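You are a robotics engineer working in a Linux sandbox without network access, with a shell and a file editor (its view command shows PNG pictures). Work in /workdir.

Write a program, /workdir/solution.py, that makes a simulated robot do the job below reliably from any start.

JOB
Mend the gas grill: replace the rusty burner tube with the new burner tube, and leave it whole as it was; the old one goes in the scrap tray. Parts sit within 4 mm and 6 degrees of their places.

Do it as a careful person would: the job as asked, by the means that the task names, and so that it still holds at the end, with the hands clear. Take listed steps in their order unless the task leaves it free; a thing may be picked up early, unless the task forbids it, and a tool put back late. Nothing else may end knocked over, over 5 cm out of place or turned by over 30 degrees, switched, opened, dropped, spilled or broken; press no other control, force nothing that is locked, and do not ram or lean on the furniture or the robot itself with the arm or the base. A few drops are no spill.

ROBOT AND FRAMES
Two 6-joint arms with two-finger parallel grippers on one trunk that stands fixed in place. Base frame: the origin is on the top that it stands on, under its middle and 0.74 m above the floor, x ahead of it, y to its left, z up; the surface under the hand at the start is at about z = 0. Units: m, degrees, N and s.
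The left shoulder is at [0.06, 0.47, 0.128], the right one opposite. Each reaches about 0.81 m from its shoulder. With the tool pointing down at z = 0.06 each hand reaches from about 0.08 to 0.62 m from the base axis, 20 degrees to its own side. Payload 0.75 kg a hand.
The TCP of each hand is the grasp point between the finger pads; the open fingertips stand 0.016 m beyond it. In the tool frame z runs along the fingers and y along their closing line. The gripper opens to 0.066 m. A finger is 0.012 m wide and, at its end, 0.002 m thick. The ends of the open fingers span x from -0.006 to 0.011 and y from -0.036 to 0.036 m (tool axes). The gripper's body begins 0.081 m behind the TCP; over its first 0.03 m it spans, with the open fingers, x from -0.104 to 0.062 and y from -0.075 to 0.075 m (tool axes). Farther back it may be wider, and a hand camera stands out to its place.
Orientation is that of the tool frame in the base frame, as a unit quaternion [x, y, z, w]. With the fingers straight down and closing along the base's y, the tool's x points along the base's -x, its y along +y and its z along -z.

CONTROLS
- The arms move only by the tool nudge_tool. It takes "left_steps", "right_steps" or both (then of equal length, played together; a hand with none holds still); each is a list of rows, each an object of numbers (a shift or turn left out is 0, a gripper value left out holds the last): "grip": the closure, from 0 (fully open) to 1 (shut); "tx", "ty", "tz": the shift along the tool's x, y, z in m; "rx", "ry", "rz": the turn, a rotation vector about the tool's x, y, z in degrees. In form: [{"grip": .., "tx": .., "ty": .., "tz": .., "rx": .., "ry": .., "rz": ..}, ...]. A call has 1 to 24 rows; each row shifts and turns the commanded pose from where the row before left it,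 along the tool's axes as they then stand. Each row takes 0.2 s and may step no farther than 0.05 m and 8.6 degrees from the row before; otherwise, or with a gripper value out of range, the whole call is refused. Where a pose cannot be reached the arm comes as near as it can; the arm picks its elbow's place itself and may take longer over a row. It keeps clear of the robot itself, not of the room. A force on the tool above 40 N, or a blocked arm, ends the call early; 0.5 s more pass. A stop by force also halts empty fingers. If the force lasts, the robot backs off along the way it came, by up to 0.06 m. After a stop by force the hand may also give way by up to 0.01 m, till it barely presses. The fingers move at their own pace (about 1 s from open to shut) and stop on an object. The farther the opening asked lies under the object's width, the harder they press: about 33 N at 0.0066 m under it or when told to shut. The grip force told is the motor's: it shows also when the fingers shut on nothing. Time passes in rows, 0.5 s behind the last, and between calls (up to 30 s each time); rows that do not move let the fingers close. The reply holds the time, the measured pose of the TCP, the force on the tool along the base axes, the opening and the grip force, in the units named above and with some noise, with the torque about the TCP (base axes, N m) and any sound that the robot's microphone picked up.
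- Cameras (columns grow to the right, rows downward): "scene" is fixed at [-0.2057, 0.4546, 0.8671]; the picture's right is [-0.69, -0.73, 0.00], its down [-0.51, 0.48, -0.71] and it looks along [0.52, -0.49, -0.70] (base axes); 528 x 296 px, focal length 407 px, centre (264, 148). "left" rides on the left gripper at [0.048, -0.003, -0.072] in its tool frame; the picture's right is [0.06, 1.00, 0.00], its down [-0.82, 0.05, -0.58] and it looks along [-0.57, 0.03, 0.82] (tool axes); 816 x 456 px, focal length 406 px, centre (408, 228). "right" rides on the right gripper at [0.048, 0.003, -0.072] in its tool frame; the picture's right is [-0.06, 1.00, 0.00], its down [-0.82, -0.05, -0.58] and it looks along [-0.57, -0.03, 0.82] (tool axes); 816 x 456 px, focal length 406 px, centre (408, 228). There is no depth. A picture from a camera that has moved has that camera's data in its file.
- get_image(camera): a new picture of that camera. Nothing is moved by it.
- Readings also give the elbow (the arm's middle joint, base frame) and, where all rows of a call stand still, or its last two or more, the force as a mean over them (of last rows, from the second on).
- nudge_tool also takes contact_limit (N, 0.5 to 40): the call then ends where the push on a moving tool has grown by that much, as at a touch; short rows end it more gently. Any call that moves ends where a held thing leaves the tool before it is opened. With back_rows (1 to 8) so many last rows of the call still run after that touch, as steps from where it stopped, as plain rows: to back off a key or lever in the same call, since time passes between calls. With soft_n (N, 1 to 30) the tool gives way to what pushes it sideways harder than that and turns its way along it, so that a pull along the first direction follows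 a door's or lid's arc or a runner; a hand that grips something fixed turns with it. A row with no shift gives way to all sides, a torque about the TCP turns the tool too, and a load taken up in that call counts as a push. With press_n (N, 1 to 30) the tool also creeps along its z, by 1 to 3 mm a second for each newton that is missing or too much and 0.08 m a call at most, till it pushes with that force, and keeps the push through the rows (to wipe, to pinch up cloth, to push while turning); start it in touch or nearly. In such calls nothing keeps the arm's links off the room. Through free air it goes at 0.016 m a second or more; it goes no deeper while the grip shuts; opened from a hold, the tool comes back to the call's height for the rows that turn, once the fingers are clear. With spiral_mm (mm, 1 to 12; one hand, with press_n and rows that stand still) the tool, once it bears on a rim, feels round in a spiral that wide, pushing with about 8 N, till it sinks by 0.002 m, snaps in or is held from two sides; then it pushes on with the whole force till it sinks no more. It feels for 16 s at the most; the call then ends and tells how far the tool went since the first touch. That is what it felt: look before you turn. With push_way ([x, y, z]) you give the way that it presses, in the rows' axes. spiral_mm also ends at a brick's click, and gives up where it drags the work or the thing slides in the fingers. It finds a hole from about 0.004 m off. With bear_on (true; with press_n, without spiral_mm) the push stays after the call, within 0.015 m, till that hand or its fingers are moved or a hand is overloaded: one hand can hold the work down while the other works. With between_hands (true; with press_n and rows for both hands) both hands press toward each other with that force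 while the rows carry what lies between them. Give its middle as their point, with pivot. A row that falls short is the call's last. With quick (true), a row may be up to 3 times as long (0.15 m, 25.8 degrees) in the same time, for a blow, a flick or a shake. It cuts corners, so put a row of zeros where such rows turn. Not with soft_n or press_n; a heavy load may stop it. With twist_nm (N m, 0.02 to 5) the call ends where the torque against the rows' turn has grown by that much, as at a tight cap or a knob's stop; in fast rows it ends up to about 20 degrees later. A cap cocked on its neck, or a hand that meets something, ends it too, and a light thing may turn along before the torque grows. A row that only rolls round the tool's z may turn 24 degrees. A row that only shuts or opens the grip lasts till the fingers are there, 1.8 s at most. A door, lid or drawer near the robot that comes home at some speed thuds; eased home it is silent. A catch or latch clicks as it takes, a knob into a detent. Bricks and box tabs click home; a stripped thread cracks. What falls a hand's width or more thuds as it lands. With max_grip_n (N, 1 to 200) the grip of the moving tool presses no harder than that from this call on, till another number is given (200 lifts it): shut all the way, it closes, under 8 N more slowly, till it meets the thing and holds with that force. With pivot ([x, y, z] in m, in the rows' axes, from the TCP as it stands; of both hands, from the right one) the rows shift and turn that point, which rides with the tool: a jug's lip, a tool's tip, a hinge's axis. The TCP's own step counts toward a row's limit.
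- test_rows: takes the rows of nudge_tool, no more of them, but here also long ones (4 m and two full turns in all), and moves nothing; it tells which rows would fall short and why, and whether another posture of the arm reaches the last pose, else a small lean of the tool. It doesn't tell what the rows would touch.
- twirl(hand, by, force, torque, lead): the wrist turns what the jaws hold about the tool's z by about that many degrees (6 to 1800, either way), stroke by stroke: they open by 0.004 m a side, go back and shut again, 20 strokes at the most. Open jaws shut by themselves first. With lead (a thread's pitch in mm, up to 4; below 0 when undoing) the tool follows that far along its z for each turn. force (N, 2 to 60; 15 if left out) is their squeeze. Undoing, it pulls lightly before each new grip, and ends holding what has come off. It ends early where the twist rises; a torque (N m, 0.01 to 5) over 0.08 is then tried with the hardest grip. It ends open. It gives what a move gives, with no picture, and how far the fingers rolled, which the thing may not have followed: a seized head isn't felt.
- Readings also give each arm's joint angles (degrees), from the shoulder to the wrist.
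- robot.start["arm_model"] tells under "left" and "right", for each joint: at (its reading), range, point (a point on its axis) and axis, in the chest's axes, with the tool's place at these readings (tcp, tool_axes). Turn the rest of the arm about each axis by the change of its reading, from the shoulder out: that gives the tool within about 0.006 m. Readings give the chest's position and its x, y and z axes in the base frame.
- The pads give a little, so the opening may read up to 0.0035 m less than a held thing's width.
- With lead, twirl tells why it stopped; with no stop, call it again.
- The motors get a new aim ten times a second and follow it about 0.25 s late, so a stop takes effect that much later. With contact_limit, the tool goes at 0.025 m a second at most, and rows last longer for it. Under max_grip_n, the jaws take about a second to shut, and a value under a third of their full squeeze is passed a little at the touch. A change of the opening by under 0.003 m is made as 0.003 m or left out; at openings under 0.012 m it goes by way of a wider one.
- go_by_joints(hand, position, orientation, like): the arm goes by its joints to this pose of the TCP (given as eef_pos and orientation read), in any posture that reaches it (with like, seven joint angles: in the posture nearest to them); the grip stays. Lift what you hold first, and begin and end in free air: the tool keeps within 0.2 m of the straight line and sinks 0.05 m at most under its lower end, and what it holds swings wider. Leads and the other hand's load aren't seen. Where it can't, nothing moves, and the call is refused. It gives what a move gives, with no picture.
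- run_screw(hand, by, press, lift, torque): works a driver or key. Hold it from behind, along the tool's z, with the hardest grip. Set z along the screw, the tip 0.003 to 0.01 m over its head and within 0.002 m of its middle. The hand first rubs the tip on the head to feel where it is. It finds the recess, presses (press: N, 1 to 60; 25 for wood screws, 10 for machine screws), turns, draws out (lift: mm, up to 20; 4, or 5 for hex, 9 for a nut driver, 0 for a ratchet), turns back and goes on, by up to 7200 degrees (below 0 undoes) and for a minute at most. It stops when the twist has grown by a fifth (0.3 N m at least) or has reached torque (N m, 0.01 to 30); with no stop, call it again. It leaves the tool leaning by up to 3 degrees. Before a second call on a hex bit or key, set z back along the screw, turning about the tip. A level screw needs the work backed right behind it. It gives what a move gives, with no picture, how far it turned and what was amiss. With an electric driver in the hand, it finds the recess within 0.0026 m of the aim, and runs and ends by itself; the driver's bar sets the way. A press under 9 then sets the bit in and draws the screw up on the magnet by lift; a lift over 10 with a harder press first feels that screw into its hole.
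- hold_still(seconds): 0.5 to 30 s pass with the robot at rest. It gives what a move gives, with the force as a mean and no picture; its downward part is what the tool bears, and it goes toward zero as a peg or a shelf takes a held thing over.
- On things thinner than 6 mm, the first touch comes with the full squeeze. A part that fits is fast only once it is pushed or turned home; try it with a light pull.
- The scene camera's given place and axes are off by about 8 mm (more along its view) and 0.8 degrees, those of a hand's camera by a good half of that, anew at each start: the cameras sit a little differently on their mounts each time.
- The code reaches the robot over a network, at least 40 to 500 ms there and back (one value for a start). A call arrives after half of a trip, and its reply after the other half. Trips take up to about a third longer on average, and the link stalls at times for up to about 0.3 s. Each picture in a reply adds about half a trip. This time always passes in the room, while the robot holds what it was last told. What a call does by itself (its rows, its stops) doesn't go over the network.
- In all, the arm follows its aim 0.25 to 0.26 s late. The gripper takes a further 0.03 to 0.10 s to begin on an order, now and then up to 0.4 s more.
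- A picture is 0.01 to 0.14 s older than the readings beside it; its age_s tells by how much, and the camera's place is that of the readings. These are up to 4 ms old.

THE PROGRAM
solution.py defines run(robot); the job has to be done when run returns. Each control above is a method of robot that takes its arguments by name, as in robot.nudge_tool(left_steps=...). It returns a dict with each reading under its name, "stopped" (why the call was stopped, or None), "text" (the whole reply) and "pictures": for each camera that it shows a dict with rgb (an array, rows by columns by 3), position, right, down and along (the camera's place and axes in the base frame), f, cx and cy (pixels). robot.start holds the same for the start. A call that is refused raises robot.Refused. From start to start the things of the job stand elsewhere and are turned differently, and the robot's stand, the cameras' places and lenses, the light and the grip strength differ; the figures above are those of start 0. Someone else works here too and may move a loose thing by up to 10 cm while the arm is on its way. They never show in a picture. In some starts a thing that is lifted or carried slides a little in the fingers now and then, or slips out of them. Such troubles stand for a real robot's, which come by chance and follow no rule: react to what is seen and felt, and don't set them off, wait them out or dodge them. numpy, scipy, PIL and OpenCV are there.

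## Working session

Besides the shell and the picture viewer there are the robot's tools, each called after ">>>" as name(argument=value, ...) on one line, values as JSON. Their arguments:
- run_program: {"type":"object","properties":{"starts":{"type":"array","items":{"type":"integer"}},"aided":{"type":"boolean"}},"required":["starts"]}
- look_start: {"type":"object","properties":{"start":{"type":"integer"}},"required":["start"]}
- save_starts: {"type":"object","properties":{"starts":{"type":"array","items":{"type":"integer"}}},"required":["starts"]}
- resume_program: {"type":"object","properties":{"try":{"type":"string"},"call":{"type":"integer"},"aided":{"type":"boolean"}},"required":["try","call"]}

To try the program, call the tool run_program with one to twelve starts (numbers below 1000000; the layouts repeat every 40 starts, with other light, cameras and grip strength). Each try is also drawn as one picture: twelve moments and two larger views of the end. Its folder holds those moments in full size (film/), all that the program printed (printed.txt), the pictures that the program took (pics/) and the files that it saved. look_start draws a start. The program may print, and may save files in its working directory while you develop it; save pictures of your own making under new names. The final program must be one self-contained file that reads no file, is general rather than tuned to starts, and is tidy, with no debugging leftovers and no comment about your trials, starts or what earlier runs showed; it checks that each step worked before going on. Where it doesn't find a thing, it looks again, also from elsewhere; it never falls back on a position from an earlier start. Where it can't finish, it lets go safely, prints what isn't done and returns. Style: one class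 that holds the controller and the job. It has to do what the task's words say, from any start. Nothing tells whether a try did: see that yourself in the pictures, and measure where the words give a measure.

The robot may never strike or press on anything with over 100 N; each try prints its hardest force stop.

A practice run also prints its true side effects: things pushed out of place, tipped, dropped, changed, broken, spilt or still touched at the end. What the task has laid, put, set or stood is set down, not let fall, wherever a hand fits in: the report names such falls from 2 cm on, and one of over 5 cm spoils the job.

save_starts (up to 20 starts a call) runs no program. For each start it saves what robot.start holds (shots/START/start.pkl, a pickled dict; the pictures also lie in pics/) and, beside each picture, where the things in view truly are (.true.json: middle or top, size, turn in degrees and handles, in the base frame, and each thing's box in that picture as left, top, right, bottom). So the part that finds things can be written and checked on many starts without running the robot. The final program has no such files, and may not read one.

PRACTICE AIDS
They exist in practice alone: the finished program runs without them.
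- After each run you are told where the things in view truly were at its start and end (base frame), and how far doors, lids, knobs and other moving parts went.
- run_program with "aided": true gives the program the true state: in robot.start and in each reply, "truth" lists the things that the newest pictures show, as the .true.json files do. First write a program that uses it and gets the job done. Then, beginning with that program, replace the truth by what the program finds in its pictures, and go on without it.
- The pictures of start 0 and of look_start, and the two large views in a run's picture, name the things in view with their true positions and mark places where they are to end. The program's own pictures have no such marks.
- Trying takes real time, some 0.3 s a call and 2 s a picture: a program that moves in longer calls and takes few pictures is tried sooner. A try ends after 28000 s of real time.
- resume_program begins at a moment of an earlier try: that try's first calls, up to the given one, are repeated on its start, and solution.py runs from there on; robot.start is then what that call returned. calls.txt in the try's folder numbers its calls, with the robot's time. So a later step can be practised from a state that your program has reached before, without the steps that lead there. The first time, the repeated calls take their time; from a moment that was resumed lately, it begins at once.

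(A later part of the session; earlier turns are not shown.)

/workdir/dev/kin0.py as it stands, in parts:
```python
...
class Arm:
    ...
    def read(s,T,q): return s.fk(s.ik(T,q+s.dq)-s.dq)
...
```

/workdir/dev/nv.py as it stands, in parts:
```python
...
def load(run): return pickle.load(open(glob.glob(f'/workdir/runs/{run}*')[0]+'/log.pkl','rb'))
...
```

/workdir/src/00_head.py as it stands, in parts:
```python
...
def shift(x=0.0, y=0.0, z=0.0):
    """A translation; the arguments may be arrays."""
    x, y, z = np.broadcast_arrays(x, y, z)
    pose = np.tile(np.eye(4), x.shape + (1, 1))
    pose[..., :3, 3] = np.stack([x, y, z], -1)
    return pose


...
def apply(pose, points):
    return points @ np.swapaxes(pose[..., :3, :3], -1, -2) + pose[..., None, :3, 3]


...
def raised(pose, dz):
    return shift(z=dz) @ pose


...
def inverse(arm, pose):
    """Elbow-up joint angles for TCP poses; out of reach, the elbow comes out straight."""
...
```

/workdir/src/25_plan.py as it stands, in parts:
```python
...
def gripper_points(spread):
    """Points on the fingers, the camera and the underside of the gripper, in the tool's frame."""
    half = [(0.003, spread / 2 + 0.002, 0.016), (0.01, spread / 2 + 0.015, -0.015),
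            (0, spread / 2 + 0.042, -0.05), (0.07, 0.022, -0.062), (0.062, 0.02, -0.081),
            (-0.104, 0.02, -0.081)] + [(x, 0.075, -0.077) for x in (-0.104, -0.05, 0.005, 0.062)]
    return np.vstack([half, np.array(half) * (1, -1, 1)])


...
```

```bash
cd /workdir; sed -n 1,175p src/20_models.py; cat dev/devtail.py; cat dev/b.sh dev/ed.py dev/w.sh
```

```text
# ---------------------------------------------------------------- the things

RIM = (0.166, 0.116, 0.128)
HALF_PITCH = 0.084
PADS = shift(z=0.008)
TUBE_ENDS = np.array([(0, -0.094, 0.026), (0, 0.098, 0.003)])


def rim_edges():
    a, b, z = RIM
    return np.vstack([edge((s * a, -b, z), (s * a, b, z), (s, 0, 0), 30, RED) for s in (-1, 1)]
                     + [edge((-a, s * b, z), (a, s * b, z), (0, s, 0), 40, RED) for s in (-1, 1)])


def grate_edges(fine=False):
    rows = [bar((-0.07, y, 0.0155), (0.07, y, 0.0155), 0.0024, 16 if fine else 8)
            for y in np.arange(-5, 6) * 0.022]
    for s in (-1, 1):
        rows.append(edge((s * 0.08, -0.112, 0.018), (s * 0.08, 0.112, 0.018), (-s, 0, 0), 40))
        for y in np.arange(-4.5, 5) * 0.022:
            rows.append(edge((s * 0.074, y - 0.006, 0.018), (s * 0.074, y + 0.006, 0.018), (s, 0, 0), 2))
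            if fine:
                rows.append(edge((s * 0.074, y - 0.006, 0.012), (s * 0.074, y + 0.006, 0.012), (0, 0, 1), 3,
                                 EITHER, facing=(-0.7 * s, 0, 0)))
        rows += [edge((s * 0.074, e * 0.114, 0.018), (s * 0.08, e * 0.114, 0.018), (0, -e, 0), 3)
                 for e in (-1, 1)]
    return np.vstack(rows)


def shield_edges():
    rows = []
    for s in (-1, 1):
        for y in np.arange(-2, 3) * 0.0492:
            rows += [edge((s * 0.026, y + e * 0.0146, 0.0129), (s * 0.002, y + e * 0.0146, 0.025),
                          (0, -e, 0), 5) for e in (-1, 1)]
            rows.append(edge((s * 0.0281, y - 0.014, 0.0119), (s * 0.0281, y + 0.014, 0.0119),
                             (-s, 0, 0), 6, EITHER))
        for y in np.arange(-1.5, 2) * 0.0492:
            rows += [edge((s * x, y - 0.008, 0.0118), (s * x, y + 0.008, 0.0118), (s * e, 0, 0), 3)
                     for x, e in ((0.0281, -1), (0.0259, 1))]
    return np.vstack(rows)


def shield_underside():
    rows = []
    for s in (-1, 1):
        rows += [edge((s * 0.02, y + e * 0.0146, 0.0149), (s * 0.002, y + e * 0.0146, 0.024), (0, -e, 0), 5,
                      facing=(-0.8 * s, 0, -1)) for y, e in product(np.arange(-2, 3) * 0.0492, (-1, 1))]
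        rows += [edge((s * x, -0.112, z), (s * x, 0.112, z), (-s, 0, 0), 24, channel, facing=(s * side, 0, 0))
                 for x, z, channel, side in ((0.0281, 0, GREY, 0), (0.0259, 0, EITHER, 0),
                                             (0.0281, 0.0119, EITHER, 2), (0.0259, 0.011, EITHER, -2))]
    return np.vstack(rows)


def rolled(angle):
    """A turn of a tube or the shield round its own length."""
    return shift(z=0.013) @ turn("y", angle) @ shift(z=-0.013)


def tube_edges():
    """The collar with its window lies toward -y, the wedge and the tab with its hole toward +y."""
    top, under = (0, 0, 5), (0, 0, -3)
    rows = [bar((0, -0.076, 0.013), (0, 0.06, 0.013), 0.01106, 24, EITHER),
            bar((0, -0.07, 0.013), (0, 0.064, 0.013), 0.01106, 14, EITHER, under),
            bar((0, -0.106, 0.013), (0, -0.082, 0.013), 0.013, 5, EITHER),
            edge((-0.011, 0.0693, 0.0238), (0.011, 0.0693, 0.0238), (0, 1, 0), 20, EITHER, facing=top),
            edge((-0.011, 0.07, 0.002), (0.011, 0.07, 0.002), (0, 1, 0), 8, EITHER, facing=under),
            edge((-0.014, 0.1095, 0.0025), (0.014, 0.1095, 0.0025), (0, 1, 0), 8, EITHER,
                 facing=(0, 0.21, 0.98)),
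            edge((-0.014, 0.1095, 0), (0.014, 0.1095, 0), (0, 1, 0), 12, EITHER, facing=under),
            spot(np.array([0, 0.0983, 0]), (0, 0.0035, 0), (0.0035, 0, 0), 10, EITHER),
            spot(np.array([0, 0.0983, 0.0025]), (0.0035, 0, 0), (0, 0.0035, 0), 10)]
    rows[-1][:, FACING] = 0, 0.37, 0.93
    ports = np.vstack([spot(np.array([0, k * 0.008, 0.0241]), (0.00104, 0, 0), (0, 0.00104, 0),
                            8 if abs(k) == 8 else 4) for k in range(-8, 9)])
    ports[:, FACING] *= 1.6
    for y, angle in product((-0.1085, -0.0785), range(75, 286, 15)):
        rows.append(moved(edge((-0.001, y, 0.026), (0.001, y, 0.026), (0, 1, 0), 1, EITHER,
                               facing=(0, 0, 1.2)), rolled(angle)))
    for s in (-1, 1):
        inward, side = (-s, 0, 0), (0.6 * s, 0, 0)
        rows += [moved(ports, rolled(s * 38)),
                 edge((s * 0.0038, -0.1017, 0.0258), (s * 0.0038, -0.0863, 0.0258), (s, 0, 0), 6, facing=top),
                 edge((-0.0038, s * 0.0077 - 0.094, 0.0258), (0.0038, s * 0.0077 - 0.094, 0.0258),
                      (0, s, 0), 6, facing=top),
                 edge((s * 0.0141, 0.088, 0.0025), (s * 0.0141, 0.1095, 0.0025), inward, 6, EITHER),
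                 edge((s * 0.0141, 0.085, 0), (s * 0.0141, 0.1095, 0), inward, 8, EITHER, facing=under),
                 edge((s * 0.011, 0.07, 0.002), (s * 0.011, 0.085, 0), inward, 4, EITHER, facing=under),
                 edge((s * 0.011, 0.07, 0.002), (s * 0.011, 0.07, 0.0238), (0, 1, 0), 8, EITHER, facing=side),
                 edge((s * 0.011, 0.07, 0.0238), (s * 0.011, 0.088, 0.0025), (0, 1, 0), 10, EITHER,
                      facing=side)]
    return np.vstack(rows)


def tube_flanks(channel):
    return bar((0, -0.1, 0.013), (0, 0.075, 0.013), 0.0113, 24, channel)


def finger_edges(opening):
    rows = []
    for s in (-1, 1):
        y = s * opening / 2
        rows += [edge((-0.0022, y, 0.016), (-0.019, y + s * 0.0047, -0.03), (0, -s, 0), 20),
                 edge((0.0077, y, 0.016), (-0.0022, y, 0.016), (0, -s, 0), 8),
                 edge((0.0077, y + s * 0.0017, 0.016), (0.0139, y + s * 0.0153, -0.015),
                      (1, 0, 0.3), 20)]
    return np.vstack(rows)


def finger_hull(opening, side):
    """Corners, in the tool's frame, of what a finger hides from its camera."""
    corners = np.array([(-0.0022, 0, 0.016), (0.0077, 0, 0.016), (0.0077, 0.0017, 0.016),
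                        (-0.026, 0.0068, -0.05), (0.0185, 0.0255, -0.038), (0.012, 0.06, -0.05),
                        (-0.026, 0.09, -0.05)])
    return (corners + (0, opening / 2, 0)) * (1, side, 1)


def tray_edges():
    a, b, z = 0.06, 0.14, 0.028
    return np.vstack([edge((s * a, 0.01 - b, z), (s * a, b - 0.01, z), (-s, 0, 0), 30, YELLOW)
                      for s in (-1, 1)]
                     + [edge((0.01 - a, s * b, z), (a - 0.01, s * b, z), (0, -s, 0), 15, YELLOW)
                        for s in (-1, 1)])


def box_corners(size):
    """Corners of a box of half width, half length and height that stands on its origin."""
    return np.array(list(product((-size[0], size[0]), (-size[1], size[1]), (0, size[2]))))


def make_grip(spread, width, grasps, seats=True):
    """A manner of holding a part: the fingers come opened to spread and close on width.

    Each grasp is a pose of the TCP in the part's frame and its cost; seats tells whether the
    grip is exact enough to put the part into the grill.
    """
    grasps, awkward = (np.array(column) for column in zip(*grasps))
    return dict(spread=spread, width=width, grasps=grasps, awkward=awkward, seats=seats)


def bar_grip(depth):
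    """Round three bars of the grate, with the fingertips that far past them."""
    return make_grip(0.058, 0.048, [
        (shift(0, y, 0.0155) @ pointing_down(facing, pitch, roll) @ shift(z=depth - 0.016 - abs(roll) / 2500),
         (pitch / 30) ** 2 + (roll / 8) ** 2 + 70 * abs(y))
        for facing, pitch, roll, y in product((0, 180), (0, 8, 16, 24), (-5, 0, 5), (-0.022, 0, 0.022))])


def rail_grip():
    """Across the shield, on both of its rails."""
    return make_grip(FULL_OPENING, 0.0556, [
        (shift(0, y, 0.008) @ pointing_down(facing, pitch) @ shift(z=-0.012), (pitch / 35) ** 2 + 25 * abs(y))
        for facing, pitch, y in product((90, -90), (0, 7, 14, 21), (-0.012, 0, 0.012))])


def plate_grip():
    """Through two windows of the shield, on the plate between them; this needs no room at its sides."""
    return make_grip(0.04, 0.028, [
        (shift(z=0.024) @ pointing_down(facing, pitch, roll) @ shift(-0.003, 0, -0.009),
         5 + (pitch / 45) ** 2 + (roll / 8) ** 2)
        for facing, pitch, roll in product((0, 180), range(-50, 51, 10), (-8, 0, 8))], seats=False)


def eave_grip(roll):
    """Round the upper rail and the slope beside it, of a shield that has rolled over."""
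    side = -np.sign(wrapped(roll))
    eave = rolled(roll) @ shift(0.0281 * side, 0, 0.012) @ turn("y", 140 * side) @ shift(0.004 * side)
    return make_grip(0.024, 0.006, [
        (eave @ shift(z=-0.009) @ pointing_down(facing, pitch) @ inv(PADS), (pitch / 35) ** 2)
        for facing, pitch in product((90, -90), (-8, 0, 8, 16))], seats=False)


def tube_grip():
    leans = [(0, 0), (0, 4), (0, 8), (0, 16), (0, 24), (0, 32), (0, 38), (7, 0), (7, 5), (7, 11), (7, 16),
             (7, 24), (14, 0), (14, 3), (15, 8), (15, 16), (15, 32), (18, 0), (28, 0), (28, 7), (28, 16)]

import pickle as _pk, time as _tm, traceback as _tb, sys as _sys
np.set_printoptions(suppress=True,linewidth=220,precision=1)
LOG=[]; STATE={}; TXT=[]; NOTES=[]
def out(*a): TXT.append(' '.join(str(x) for x in a))
_fit=fit
def fit(view,model,pose,frame,sigma,reaches,start=np.zeros(6)):
    r=_fit(view,model,pose,frame,sigma,reaches,start)
    if hasattr(view,'rec'):
        k=len(model); old=view.rec['fits'].get(k)
        if old is None or r.merit>old['merit']: view.rec['fits'][k]=dict(model=model.astype(np.float32),pose=r.pose,merit=r.merit,share=r.share,hits=r.hits)
    return r
class Spy:
    def __init__(s,robot): s.r=robot; s.start=robot.start; s.Refused=robot.Refused; s.n=0; s.truth=None; s.t=0
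    def __getattr__(s,name):
        def call(**kw):
            s.n+=1; r=getattr(s.r,name)(**kw)
            if name=='get_image': s.truth=r.get('truth')
            else:
                s.t=r.get('t')
                x=[l for l in r['text'].split('\n') if not l.startswith(('t:','left_','right_','chest','left joints','right joints','stops so far'))]
                if x or r['stopped']: out('   !',s.n,name,r['stopped'],x); NOTES.append('!%d:%s'%(s.n,(r['stopped'] or x[0])[:24]))
            return r
        return call
def tilt_of(pose): return np.degrees(np.arccos(np.clip(pose[2, 2], -1, 1)))
def dif(A,B):
    v=to_vector(inv(A)@B); return np.r_[v[:3]*1e3,np.degrees(v[3:])]
def xyz(T): return '(%.3f %.3f %.3f yaw %.0f tilt %.1f)'%(*T[:3,3],yaw_of(T),tilt_of(T))
def gname(g):
    return '(%+.0f p%.0f r%.0f y%.0f)'%(np.degrees(np.arctan2(-g[1,0],-g[0,0])),np.degrees(np.arcsin(-g[2,0])),np.degrees(np.arcsin(g[2,1])),1e3*(g@shift(z=0.008))[1,3])
NAMES={'grate':'grill grate','heat shield':'heat shield','rusty tube':'rusty burner tube','new tube':'burner tube','scrap tray':'scrap tray'}
class Dev(GrillRepair):
    def say(s,*a): out(f'[{s.robot.n} v{len(LOG)-1}]',*a)
    def note(s,t): NOTES.append(f'{s.robot.n}:{t}')
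    def true(s,p):
        ts=[t for t in s.robot.truth or [] if t['name']==NAMES[p.name] and 'centre' in t]
        if not ts or p.pose is None: return ''
        c=(p.pose@[0,0,p.size[2]/2,1])[:3]; t=min(ts,key=lambda t:norm(c-t['centre']))
        return 'TRUE err %s yaw %.0f tilt %s'%((c-t['centre'])*1e3,(yaw_of(p.pose)-t['yaw']+90)%180-90,t.get('tilt'))
    def fits(s): return ' '.join('%.2f/%.0f'%(f['share'],f['hits']) for k,f in LOG[-1]['fits'].items() if k!=48)
    def picture(self,camera):
        v=super().picture(camera)
        v.rec=dict(n=self.robot.n,cam=camera,pose=v.pose,tool=None,joints=None,f=v.f,centre=v.centre,fits={},truth=self.robot.truth,op=self.reply.get(camera+'_opening',0),t=self.robot.t)
        LOG.append(v.rec); return v
    def place_view(s,v):
        super().place_view(v)
        v.rec.update(pose=v.pose,tool=v.tool,joints=v.joints)
    def survey(s,v):
        s.say('calibrated',xyz(s.grill),s.left.offset,s.right.offset)
        super().survey(v); STATE.update(bare=s.bare.copy(),grill=s.grill,tray=s.tray.pose,new=s.new.pose,arms=s.arms)
    def plan(s,p,pl,*a,**k):
        w=super().plan(p,pl,*a,**k); s.say('PLAN',p.name,pl,'->',w.place,w.arm.name,'%.1f'%w.cost,gname(w.grasp),xyz(w.goal)); return w
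    def recognise(s,v,p,*a,**k):
        old=p.pose; r=super().recognise(v,p,*a,**k)
        s.say('recognise',p.name,r,s.fits(),(xyz(p.pose)+' roll %.0f'%p.roll) if r else '',dif(old,p.pose) if r and old is not None else '',s.true(p) if r else '')
        if not r and old is not None: s.note('unseen '+p.name[:3])
        return r
    def see_in_hand(s,p,*a,**k):
        old=p.held; h=p.way.arm; v=super().see_in_hand(p,*a,**k)
        s.say(' in hand',s.fits(),'op %.4f'%s.opening(h),'slide',dif(old,p.held),'skew %.1f'%p.skew,'at',dif(s.grill@p.seat,alike(p,p.pose,s.grill@p.seat)) if over(s.grill,RIM,p.pose) else xyz(p.pose),'F',np.array(s.reply[h.name+'_ft_force']),s.true(p))
        if not p.seen: s.note('blind '+p.name[:3])
        return v
    def grill_stays(s,v,*a,**k):
        g=super().grill_stays(v,*a,**k); f=LOG[-1]['fits'].get(len(OTHER_HALF)); s.say(' grill_stays',g,s.fits(),dif(s.grill@shift(0.084,0,0.12),f['pose']@shift(0.084,0,0.12)))
        if not g: s.note('grill?')
        return g
    def search_grill(s):
        old=s.grill; super().search_grill(); s.say('search_grill',s.fits(),dif(old,s.grill),dif(old,LOG[-1]['fits'][len(OTHER_HALF)]['pose']))
    def tray_stays(s,v,*a,**k):
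        g=super().tray_stays(v,*a,**k); s.say(' tray_stays',g,s.fits(),'%.2f'%share_of(yellowness(v,s.tray.pose)))
        if not g: s.note('tray?')
        return g
    def follow(s,h,poses,touching=False):
        r=super().follow(h,poses,touching)
        if touching: R=s.grill[:3,:3].T; s.say('  touch miss(grill axes)',R@(s.tool(h)[:3,3]-poses[-1][:3,3])*1e3,np.degrees(R@Rotation.from_matrix(s.tool(h)[:3,:3]@poses[-1][:3,:3].T).as_rotvec()),'F',R@np.array(s.reply[h.name+'_ft_force']))
        return r
    def lies_at(s,p,pl,*a,**k):
        r=super().lies_at(p,pl,*a,**k); s.say('lies_at',p.name,pl,r,dif(s.grill@p.seat,alike(p,p.pose,s.grill@p.seat)) if pl==SEAT and s.in_grill(p.pose) else ''); return r
    def drag(s,p):
        s.note('drag '+p.name[:3]); super().drag(p); s.say('drag',xyz(p.pose))
    def plan_retreat(s,p):
        w=super().plan_retreat(p); s.note('retreat '+p.name[:3]); s.say('RETREAT',p.name,'%.1f'%w.cost,xyz(w.goal)); return w
    def still_there(s,p):
        r=super().still_there(p)
        if not r and p.seen: s.note('moved '+p.name[:3])
        return r
    def grip(s,p):
        r=super().grip(p); s.say('grip',r,s.fits(),'op %.4f'%s.opening(p.way.arm))
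        if not r: s.note('nogrip '+p.name[:3])
        return r
    def slide_in(s,*a):
        s.say('slide_in'); n=len(LOG); r=super().slide_in(*a); s.note('slide%d'%(len(LOG)-n)); return r
    def glide(s,h,g,step=0.004,touching=False):
        r=super().glide(h,g,step,touching)
        if step==0.002 and not touching: s.say('  step miss',s.grill[:3,:3].T@(s.tool(h)[:3,3]-g[:3,3])*1e3)
        return r
    def seat(s,p,*a,**k):
        r=super().seat(p,*a,**k); s.say('seat',r)
        if not r: s.note('noseat '+p.name[:3])
        return r
    def settle(s,h,g,*a,**k):
        n=s.robot.n; r=super().settle(h,g,*a,**k); s.say('  settle',s.robot.n-n,(s.tool(h)[:3,3]-g[:3,3])*1e3,'%.2f'%gap(s.tool(h),g)[1]); return r
def run(robot):
    x=globals().get('Exp',Dev)(Spy(robot)); t0=_tm.time()
    try: x.mend(); end='DONE'
    except Exception as e: out(_tb.format_exc()); end='FAIL '+repr(e)
    try: x.stand_clear()
    except Exception as e: out(_tb.format_exc()); end+=' FAIL2 '+repr(e)
    line=f"{end} calls {x.robot.n} views {len(LOG)} t {x.robot.t} real {_tm.time()-t0:.0f} cpu {_tm.process_time():.0f} | "+', '.join(NOTES)
    out(line); print(line[:600]); open('log.txt','w').write('\n'.join(TXT)+'\n')
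    _pk.dump(LOG,open('log.pkl','wb')); _pk.dump(STATE,open('state.pkl','wb'))
def _locate(s,views,p,poses):
    r=GrillRepair.locate(s,views,p,poses); s.say('locate',p.name,r,(xyz(p.pose)+' roll %.0f'%p.roll) if r else '',s.true(p) if r else ''); s.note('loc '+p.name[:3]+('' if r else ' NO')); return r
Dev.locate=_locate
def _over(s,p):
    s.note('turn '+p.name[:3]); GrillRepair.turn_over(p)
Dev.turn_over=_over
cd /workdir && cat src/*.py dev/devtail.py > solution.py && python -c "import solution" && echo built
def sub(f,a,b,n=1):
    s=open(f).read(); assert s.count(a)==n,(f,a,s.count(a)); open(f,'w').write(s.replace(a,b))
def cut(f,a,b,new):
    s=open(f).read(); i=s.index(a); j=s.index(b,i); open(f,'w').write(s[:i]+new+s[j:])
H,V,M,P,C,F,CH,J,R=['/workdir/src/'+x+'.py' for x in '00_head 10_vision 20_models 25_plan 30_control 35_find 40_choose 45_job 50_run'.split()]
# w.sh run from to
awk -v a=$2 -v b=$3 '{ if (match($0,/^\[[0-9]+/)) n=substr($0,2,RLENGTH-1)+0; else if ($1=="!") n=$2+0; if (n>=a && n<=b) print }' /workdir/runs/$1/log.txt | grep -v "lies_at .* False" | sed 's/; the commanded pose.*//; s/  */ /g' | cut -c1-${4:-200}
```

```bash
cd /workdir; ls runs | tail -20; ls runs/039_start136; tail -40 runs/039_start136/log.txt | cut -c1-220
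```

```text
036_start128
036_start131
036_start134
036_start136
036_start139
036_start140
036_start142
036_start143
036_start149
037_start122
037_start124
037_start126
037_start128
037_start131
037_start134
038_start126
039_start123
039_start126
039_start131
039_start136
calls.txt
film
film.png
log.pkl
log.txt
pics
printed.txt
solution.py
state.pkl
[367 v80] RETREAT new tube 33.7 (0.375 -0.505 0.000 yaw -75 tilt 0.0)
   ! 368 nudge_tool None ['right hand out of reach, approached as far as the arm can: row 12 (row 12: joint 5 at its end (1 is at the shoulder); short by 0.002 m and 4.0 degrees)', 'hardest press of base, trunk or arm so
   ! 369 nudge_tool None ['right hand out of reach, approached as far as the arm can: row 7 (row 7: joint 5 at its end (1 is at the shoulder); short by 0.001 m and 3.0 degrees)', 'hardest press of base, trunk or arm so f
[369 v80] RETREAT new tube 31.7 (0.075 -0.190 0.000 yaw -15 tilt 0.0)
   ! 370 nudge_tool None ['right hand out of reach, approached as far as the arm can: row 2 (row 2: joint 5 at its end (1 is at the shoulder); short by 0.008 m and 1.0 degrees)', 'hardest press of base, trunk or arm so f
   ! 371 nudge_tool None ['right hand out of reach, approached as far as the arm can: row 2 (row 2: joint 5 at its end (1 is at the shoulder); short by 0.007 m and 1.0 degrees)', 'hardest press of base, trunk or arm so f
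   ! 372 nudge_tool None ['right hand out of reach, approached as far as the arm can: row 3 (row 3: joint 5 at its end (1 is at the shoulder); short by 0.008 m and 0.0 degrees)', 'hardest press of base, trunk or arm so f
[372 v80] RETREAT new tube 33.1 (0.240 -0.190 0.000 yaw -90 tilt 0.0)
   ! 373 nudge_tool None ['right hand out of reach, approached as far as the arm can: row 2 (row 2: joint 5 at its end (1 is at the shoulder); short by 0.004 m and 1.0 degrees)', 'hardest press of base, trunk or arm so f
   ! 374 nudge_tool None ['right hand out of reach, approached as far as the arm can: row 4 (row 4: joint 5 at its end (1 is at the shoulder); short by 0.004 m and 2.0 degrees)', 'hardest press of base, trunk or arm so f
   ! 375 nudge_tool None ['right hand out of reach, approached as far as the arm can: row 3 (row 3: joint 5 at its end (1 is at the shoulder); short by 0.008 m and 0.0 degrees)', 'hardest press of base, trunk or arm so f
[375 v80] RETREAT new tube 33.5 (0.390 -0.640 0.000 yaw 90 tilt 0.0)
Traceback (most recent call last):
  File "solution.py", line 2095, in run
    try: x.mend(); end='DONE'
         ~~~~~~^^
  File "solution.py", line 2151, in mend
    p.way=s.plan(p,UPRIGHT); s.move(p)
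                             ~~~~~~^^^
  File "solution.py", line 1927, in move
    self.put(part)
    ~~~~~~~~^^^^^^
  File "solution.py", line 2113, in put
    if not s.upset: return super().put(p)
                           ~~~~~~~~~~~^^^
  File "solution.py", line 1904, in put
    raise Stuck(f"the {part.name} cannot be set down")
<run_path>.Stuck: the new tube cannot be set down

   ! 376 nudge_tool None ['right hand out of reach, approached as far as the arm can: row 2 (row 2: joint 5 at its end (1 is at the shoulder); short by 0.008 m and 0.0 degrees)', 'hardest press of base, trunk or arm so f
   ! 377 nudge_tool None ['right hand out of reach, approached as far as the arm can: row 2 (row 2: joint 5 at its end (1 is at the shoulder); short by 0.007 m and 0.0 degrees)', 'hardest press of base, trunk or arm so f
   ! 378 nudge_tool None ['right hand out of reach, approached as far as the arm can: row 1 (row 1: joint 5 at its end (1 is at the shoulder); short by 0.021 m and 1.0 degrees)', 'hardest press of base, trunk or arm so f
   ! 379 nudge_tool None ['hardest press of base, trunk or arm so far: 45 N']
[379 v80]   touch miss(grill axes) [ 0.2 -0.2  0.1] [-0.  0.  0.] F [-2.2  0.7 -2.2]
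   ! 380 nudge_tool None ['hardest press of base, trunk or arm so far: 45 N']
   ! 381 nudge_tool None ['right hand out of reach, approached as far as the arm can: row 1 (row 1: joint 5 at its end (1 is at the shoulder); short by 0.031 m and 0.0 degrees)', 'hardest press of base, trunk or arm so f
   ! 382 nudge_tool None ['hardest press of base, trunk or arm so far: 45 N']
   ! 383 nudge_tool None ['heard: thud', 'hardest press of base, trunk or arm so far: 45 N']
   ! 384 nudge_tool None ['hardest press of base, trunk or arm so far: 45 N']
FAIL Stuck('the new tube cannot be set down') calls 384 views 81 t 939.9 real 1365 cpu 253 | !143:stopped in row 14 (left , !144:hardest press of base, t, !145:stopped in row 5 (left h, !146:hardest press of base, t, !14
```

```bash
cd /workdir; bash dev/w.sh 039_start136 350 367 330; sed -n 360,368p runs/039_start136/calls.txt | cut -c1-200; cat dev/sv.py
```

```text
 ! 350 nudge_tool None ['hardest press of base, trunk or arm so far: 45 N']
[351 v77] recognise new tube True 0.96/84 (0.137 -0.220 -0.001 yaw 75 tilt 0.3) roll 180 [-0.3 -0.1 1. -0.8 -0. -0.3] TRUE err [ 3.6 -2. -0. ] yaw 0 tilt 179
 ! 352 hold_still None ['hardest press of base, trunk or arm so far: 45 N']
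 ! 353 nudge_tool None ['hardest press of base, trunk or arm so far: 45 N']
[353 v77] settle 2 [-0.3 0.1 -0.2] 0.29
 ! 354 nudge_tool None ['hardest press of base, trunk or arm so far: 45 N']
[354 v77] settle 1 [ 0.6 -0. -0.4] 0.20
 ! 355 nudge_tool None ['hardest press of base, trunk or arm so far: 45 N']
[355 v77] grip True 0.96/84 op 0.0209
[356 v78] in hand 0.94/68 op 0.0209 slide [ 0.6 0.8 0.2 -0.5 -0.1 0.1] skew 0.0 at (0.136 -0.220 -0.001 yaw 75 tilt 0.8) F [0.8 0.3 5. ] TRUE err [ 2.7 -1.7 -0. ] yaw 0 tilt 179
 ! 357 hold_still None ['hardest press of base, trunk or arm so far: 45 N']
 ! 358 nudge_tool None ['hardest press of base, trunk or arm so far: 45 N']
 ! 359 nudge_tool None ['hardest press of base, trunk or arm so far: 45 N']
[360 v79] in hand 0.93/67 op 0.0209 slide [-0.2 0. -0.3 -0.2 0.1 0.1] skew 0.0 at (0.140 -0.221 0.142 yaw 75 tilt 0.7) F [ 0.5 0.1 -3.3] TRUE err [ 1.6 -1.7 0.3] yaw 0 tilt 179
 ! 361 hold_still None ['hardest press of base, trunk or arm so far: 45 N']
 ! 362 nudge_tool None ['hardest press of base, trunk or arm so far: 45 N']
[362 v79] settle 2 [-0.2 0.7 1.5] 0.35
 ! 363 nudge_tool None ['hardest press of base, trunk or arm so far: 45 N']
[364 v80] in hand 0.93/67 op 0.0207 slide [-0.4 0.2 0. -0.1 0. 0.3] skew 0.0 at (0.376 -0.520 0.147 yaw 90 tilt 1.7) F [ 0.3 -0.2 0.4] TRUE err [ 3.6 -1.4 -1. ] yaw -3 tilt 108
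 ! 365 hold_still None ['hardest press of base, trunk or arm so far: 45 N']
 ! 366 nudge_tool stopped in row 16 (right hand): the force on the tool passed its limit at 49 N (the readings are from after the stop)
 ! 367 nudge_tool None ['hardest press of base, trunk or arm so far: 45 N']
[367 v80] RETREAT new tube 33.7 (0.375 -0.505 0.000 yaw -75 tilt 0.0)
360 892.5 s get_image
361 893.9 s hold_still
362 895.2 s nudge_tool
363 900.5 s nudge_tool
364 900.6 s get_image
365 902.0 s hold_still
366 905.9 s nudge_tool
367 909.8 s nudge_tool
368 913.3 s nudge_tool
# usage: sv.py cols scale [m] [n] run:idx[,idx] ...
from nv import *
cols=int(sys.argv[1]); k=float(sys.argv[2]); ims=[]; cs=[(0,255,0),(255,0,255),(0,255,255),(255,128,0)]
for a in sys.argv[3:]:
    if ':' not in a: continue
    run,idx=a.split(':'); V=views(run)
    for i in map(int,idx.split(',')):
        v=full(V[i]); im=draw(v,[] if 'n' in sys.argv else [(f['model'],f['pose'],cs[j%4]) for j,f in enumerate(v.fits.values())],k,0.85,mask='m' in sys.argv)
        cv2.putText(im,f"{i} n{v.n} "+' '.join('%.2f'%f['share'] for f in v.fits.values()),(3,14),0,0.45,(255,255,0),1); ims.append(im)
mont(ims,cols)
```

```bash
cd /workdir/dev; python sv.py 2 0.9 n 039_start136:79,80; ls ../runs/039_start136/film; cat ../runs/039_start136/printed.txt | cut -c1-400
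```

```text
00_0s.png
01_36s.png
02_61s.png
03_99s.png
04_145s.png
05_213s.png
06_272s.png
07_383s.png
08_545s.png
09_725s.png
10_818s.png
11_940s.png
FAIL Stuck('the new tube cannot be set down') calls 384 views 81 t 939.9 real 1365 cpu 253 | !143:stopped in row 14 (left , !144:hardest press of base, t, !145:stopped in row 5 (left h, !146:hardest press of base, t, !147:left hand out of reach, , 147:UPSET, !148:hardest press of base, t, !149:hardest press of base, t, !150:left hand out of reach, , !151:hardest press of base, t, !152:hardest pres
```

View /workdir/dev/a.png

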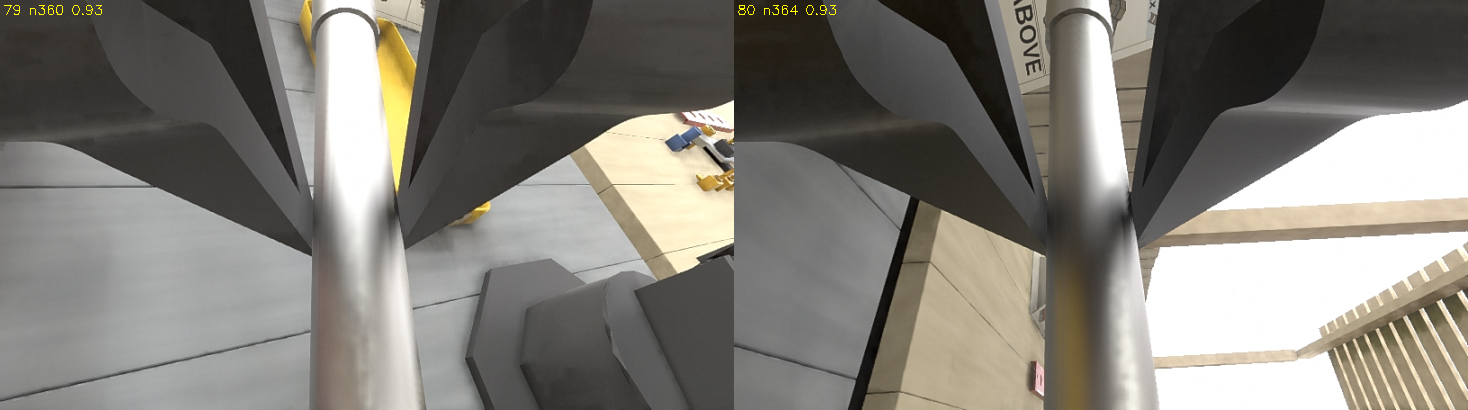

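View /workdir/runs/039_start136/film.png

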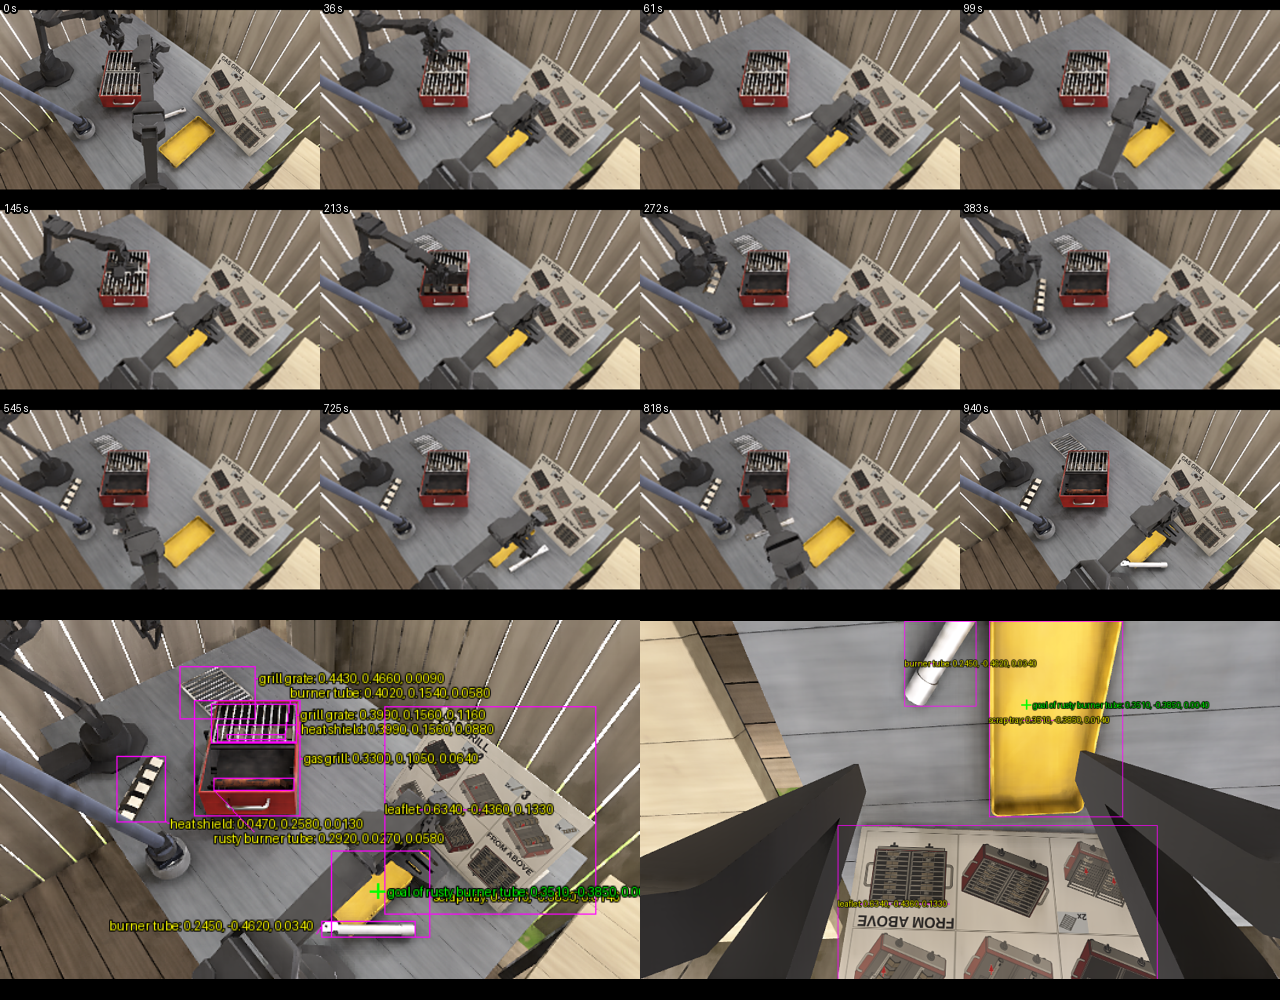

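```bash
cd /workdir; bash dev/w.sh 039_start136 335 350 250 | grep -v "hardest"; grep -n "stopped in row" runs/039_start136/log.txt | cut -c1-400; cat > dev/q1.py <<'E'
import pickle,sys
sys.path.insert(0,'/workdir')
exec(''.join(open('/workdir/src/'+f).read() for f in sorted(__import__('os').listdir('/workdir/src')) if f.endswith('.py')))
np.set_printoptions(suppress=True,precision=3,linewidth=200)
L=pickle.load(open('/workdir/runs/039_start136/log.pkl','rb')); S=pickle.load(open('/workdir/runs/039_start136/state.pkl','rb'))
T=L[80]['tool']; print(T); print(L[80]['joints']); print(S['tray'])
for dz in (-0.147,):
    P=apply(raised(T,dz),gripper_points(0.03)); print(np.c_[gripper_points(0.03),P,apply(inv(S['tray']),P)])
    print(inverse(S['arms'][1],raised(T,dz)))
    W=raised(T,dz)@shift(z=-0.2); print('wrist',W[:3,3])
E
python dev/q1.py
```

```text
[335 v74] in hand 0.74/46 op 0.0207 slide [-0. -0.3 0.1 0.2 0.2 0. ] skew 0.0 at (0.134 -0.217 0.018 yaw 75 tilt 0.6) F [ 1.3 0.4 -0.4] TRUE err [ 2.4 -1.8 -0.5] yaw 0 tilt 179
[337 v74] touch miss(grill axes) [-0.2 0.6 -0.5] [0.3 0. 0.2] F [1.1 0.1 1. ]
[338 v74] touch miss(grill axes) [ 0.1 -0.1 0. ] [-0. -0. 0.1] F [ 1. 0.3 -0.8]
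[343 v75] recognise new tube True 0.97/120 (0.134 -0.219 -0.002 yaw 76 tilt 1.3) roll 179 [ 0.7 2. -0.6 -1. -0.1 0.6] TRUE err [ 0.6 -1. -1. ] yaw 1 tilt 179
[343 v75] PLAN new tube upright -> upright right 4.6 (-90 p0 r-24 y0) (0.375 -0.520 0.000 yaw 90 tilt 0.0)
[348 v76] recognise new tube True 0.97/84 (0.137 -0.220 -0.002 yaw 75 tilt 0.5) roll 180 [ 0.1 -2.8 -0. 1.8 0. -0.3] TRUE err [ 3.7 -1.7 -1. ] yaw 0 tilt 179
47:   ! 143 nudge_tool stopped in row 14 (left hand): the arm was blocked (hand on something outside); the commanded pose is now the measured one ['the left wrist leant on something, up to 46 N', 'hardest press of base, trunk or arm so far: 45 N', 'stopped in row 14 (left hand): the arm was blocked (hand on something outside); the commanded pose is now the measured one']
49:   ! 145 nudge_tool stopped in row 5 (left hand): the force on the tool passed its limit at 40 N (the readings are from after the stop); the commanded pose is now the measured one ['the left wrist leant on something, up to 27 N', 'hardest press of base, trunk or arm so far: 45 N', 'stopped in row 5 (left hand): the force on the tool passed its limit at 40 N (the readings are from after the stop
121:   ! 203 nudge_tool stopped in row 13 (left hand): the arm was blocked (hand on something outside); the commanded pose is now the measured one ['the left wrist leant on something, up to 46 N', 'hardest press of base, trunk or arm so far: 45 N', 'stopped in row 13 (left hand): the arm was blocked (hand on something outside); the commanded pose is now the measured one']
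123:   ! 205 nudge_tool stopped in row 6 (left hand): the arm was blocked (hand on something outside); the commanded pose is now the measured one ['the left wrist leant on something, up to 34 N', 'hardest press of base, trunk or arm so far: 45 N', 'stopped in row 6 (left hand): the arm was blocked (hand on something outside); the commanded pose is now the measured one']
204:   ! 274 nudge_tool stopped in row 20 (right hand): the held thing left the tool; the commanded pose is now the measured one ['hardest press of base, trunk or arm so far: 45 N', 'stopped in row 20 (right hand): the held thing left the tool; the commanded pose is now the measured one']
235:   ! 300 nudge_tool stopped in row 16 (right hand): the held thing left the tool; the commanded pose is now the measured one ['hardest press of base, trunk or arm so far: 45 N', 'stopped in row 16 (right hand): the held thing left the tool; the commanded pose is now the measured one']
313:   ! 366 nudge_tool stopped in row 16 (right hand): the force on the tool passed its limit at 49 N (the readings are from after the stop); the commanded pose is now the measured one ['hardest press of base, trunk or arm so far: 45 N', 'stopped in row 16 (right hand): the force on the tool passed its limit at 49 N (the readings are from after the stop); the commanded pose is now the measured on
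354:FAIL Stuck('the new tube cannot be set down') calls 384 views 81 t 939.9 real 1365 cpu 253 | !143:stopped in row 14 (left , !144:hardest press of base, t, !145:stopped in row 5 (left h, !146:hardest press of base, t, !147:left hand out of reach, , 147:UPSET, !148:hardest press of base, t, !149:hardest press of base, t, !150:left hand out of reach, , !151:hardest press of base, t, !152:hardest 
[[-1.    -0.015 -0.022  0.379]
 [ 0.021  0.025 -0.999 -0.51 ]
 [ 0.016 -1.    -0.025  0.16 ]
 [ 0.     0.     0.     1.   ]]
[-25.226  20.319 117.922  65.543 108.18  -52.942]
[[-0.007 -1.     0.01   0.35 ]
 [ 1.    -0.007 -0.014 -0.382]
 [ 0.014  0.01   1.     0.004]
 [ 0.     0.     0.     1.   ]]
[[ 0.003  0.017  0.016  0.375 -0.525 -0.004 -0.144 -0.024 -0.006]
 [ 0.01   0.03  -0.015  0.369 -0.494 -0.016 -0.113 -0.018 -0.018]
 [ 0.     0.057 -0.05   0.379 -0.459 -0.042 -0.078 -0.028 -0.045]
 [ 0.07   0.022 -0.062  0.31  -0.446 -0.006 -0.064  0.041 -0.009]
 [ 0.062  0.02  -0.081  0.318 -0.427 -0.004 -0.045  0.032 -0.007]
 [-0.104  0.02  -0.081  0.484 -0.431 -0.006 -0.05  -0.133 -0.008]
 [-0.104  0.075 -0.077  0.483 -0.433 -0.061 -0.053 -0.133 -0.063]
 [-0.05   0.075 -0.077  0.429 -0.432 -0.06  -0.052 -0.079 -0.063]
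 [ 0.005  0.075 -0.077  0.374 -0.431 -0.06  -0.05  -0.024 -0.062]
 [ 0.062  0.075 -0.077  0.317 -0.43  -0.059 -0.049  0.033 -0.062]
 [ 0.003 -0.017  0.016  0.376 -0.526  0.03  -0.144 -0.024  0.028]
 [ 0.01  -0.03  -0.015  0.369 -0.496  0.044 -0.113 -0.018  0.042]
 [ 0.    -0.057 -0.05   0.381 -0.461  0.072 -0.079 -0.029  0.069]
 [ 0.07  -0.022 -0.062  0.31  -0.447  0.038 -0.064  0.041  0.035]
 [ 0.062 -0.02  -0.081  0.319 -0.428  0.036 -0.046  0.032  0.033]
 [-0.104 -0.02  -0.081  0.485 -0.432  0.034 -0.05  -0.134  0.032]
 [-0.104 -0.075 -0.077  0.485 -0.437  0.089 -0.055 -0.134  0.087]
 [-0.05  -0.075 -0.077  0.431 -0.436  0.09  -0.053 -0.08   0.087]
 [ 0.005 -0.075 -0.077  0.376 -0.435  0.09  -0.052 -0.025  0.088]
 [ 0.062 -0.075 -0.077  0.32  -0.434  0.091 -0.05   0.032  0.088]]
[-26.339  44.831 114.326  63.504  98.125 -70.537]
wrist [ 0.383 -0.31   0.018]
```

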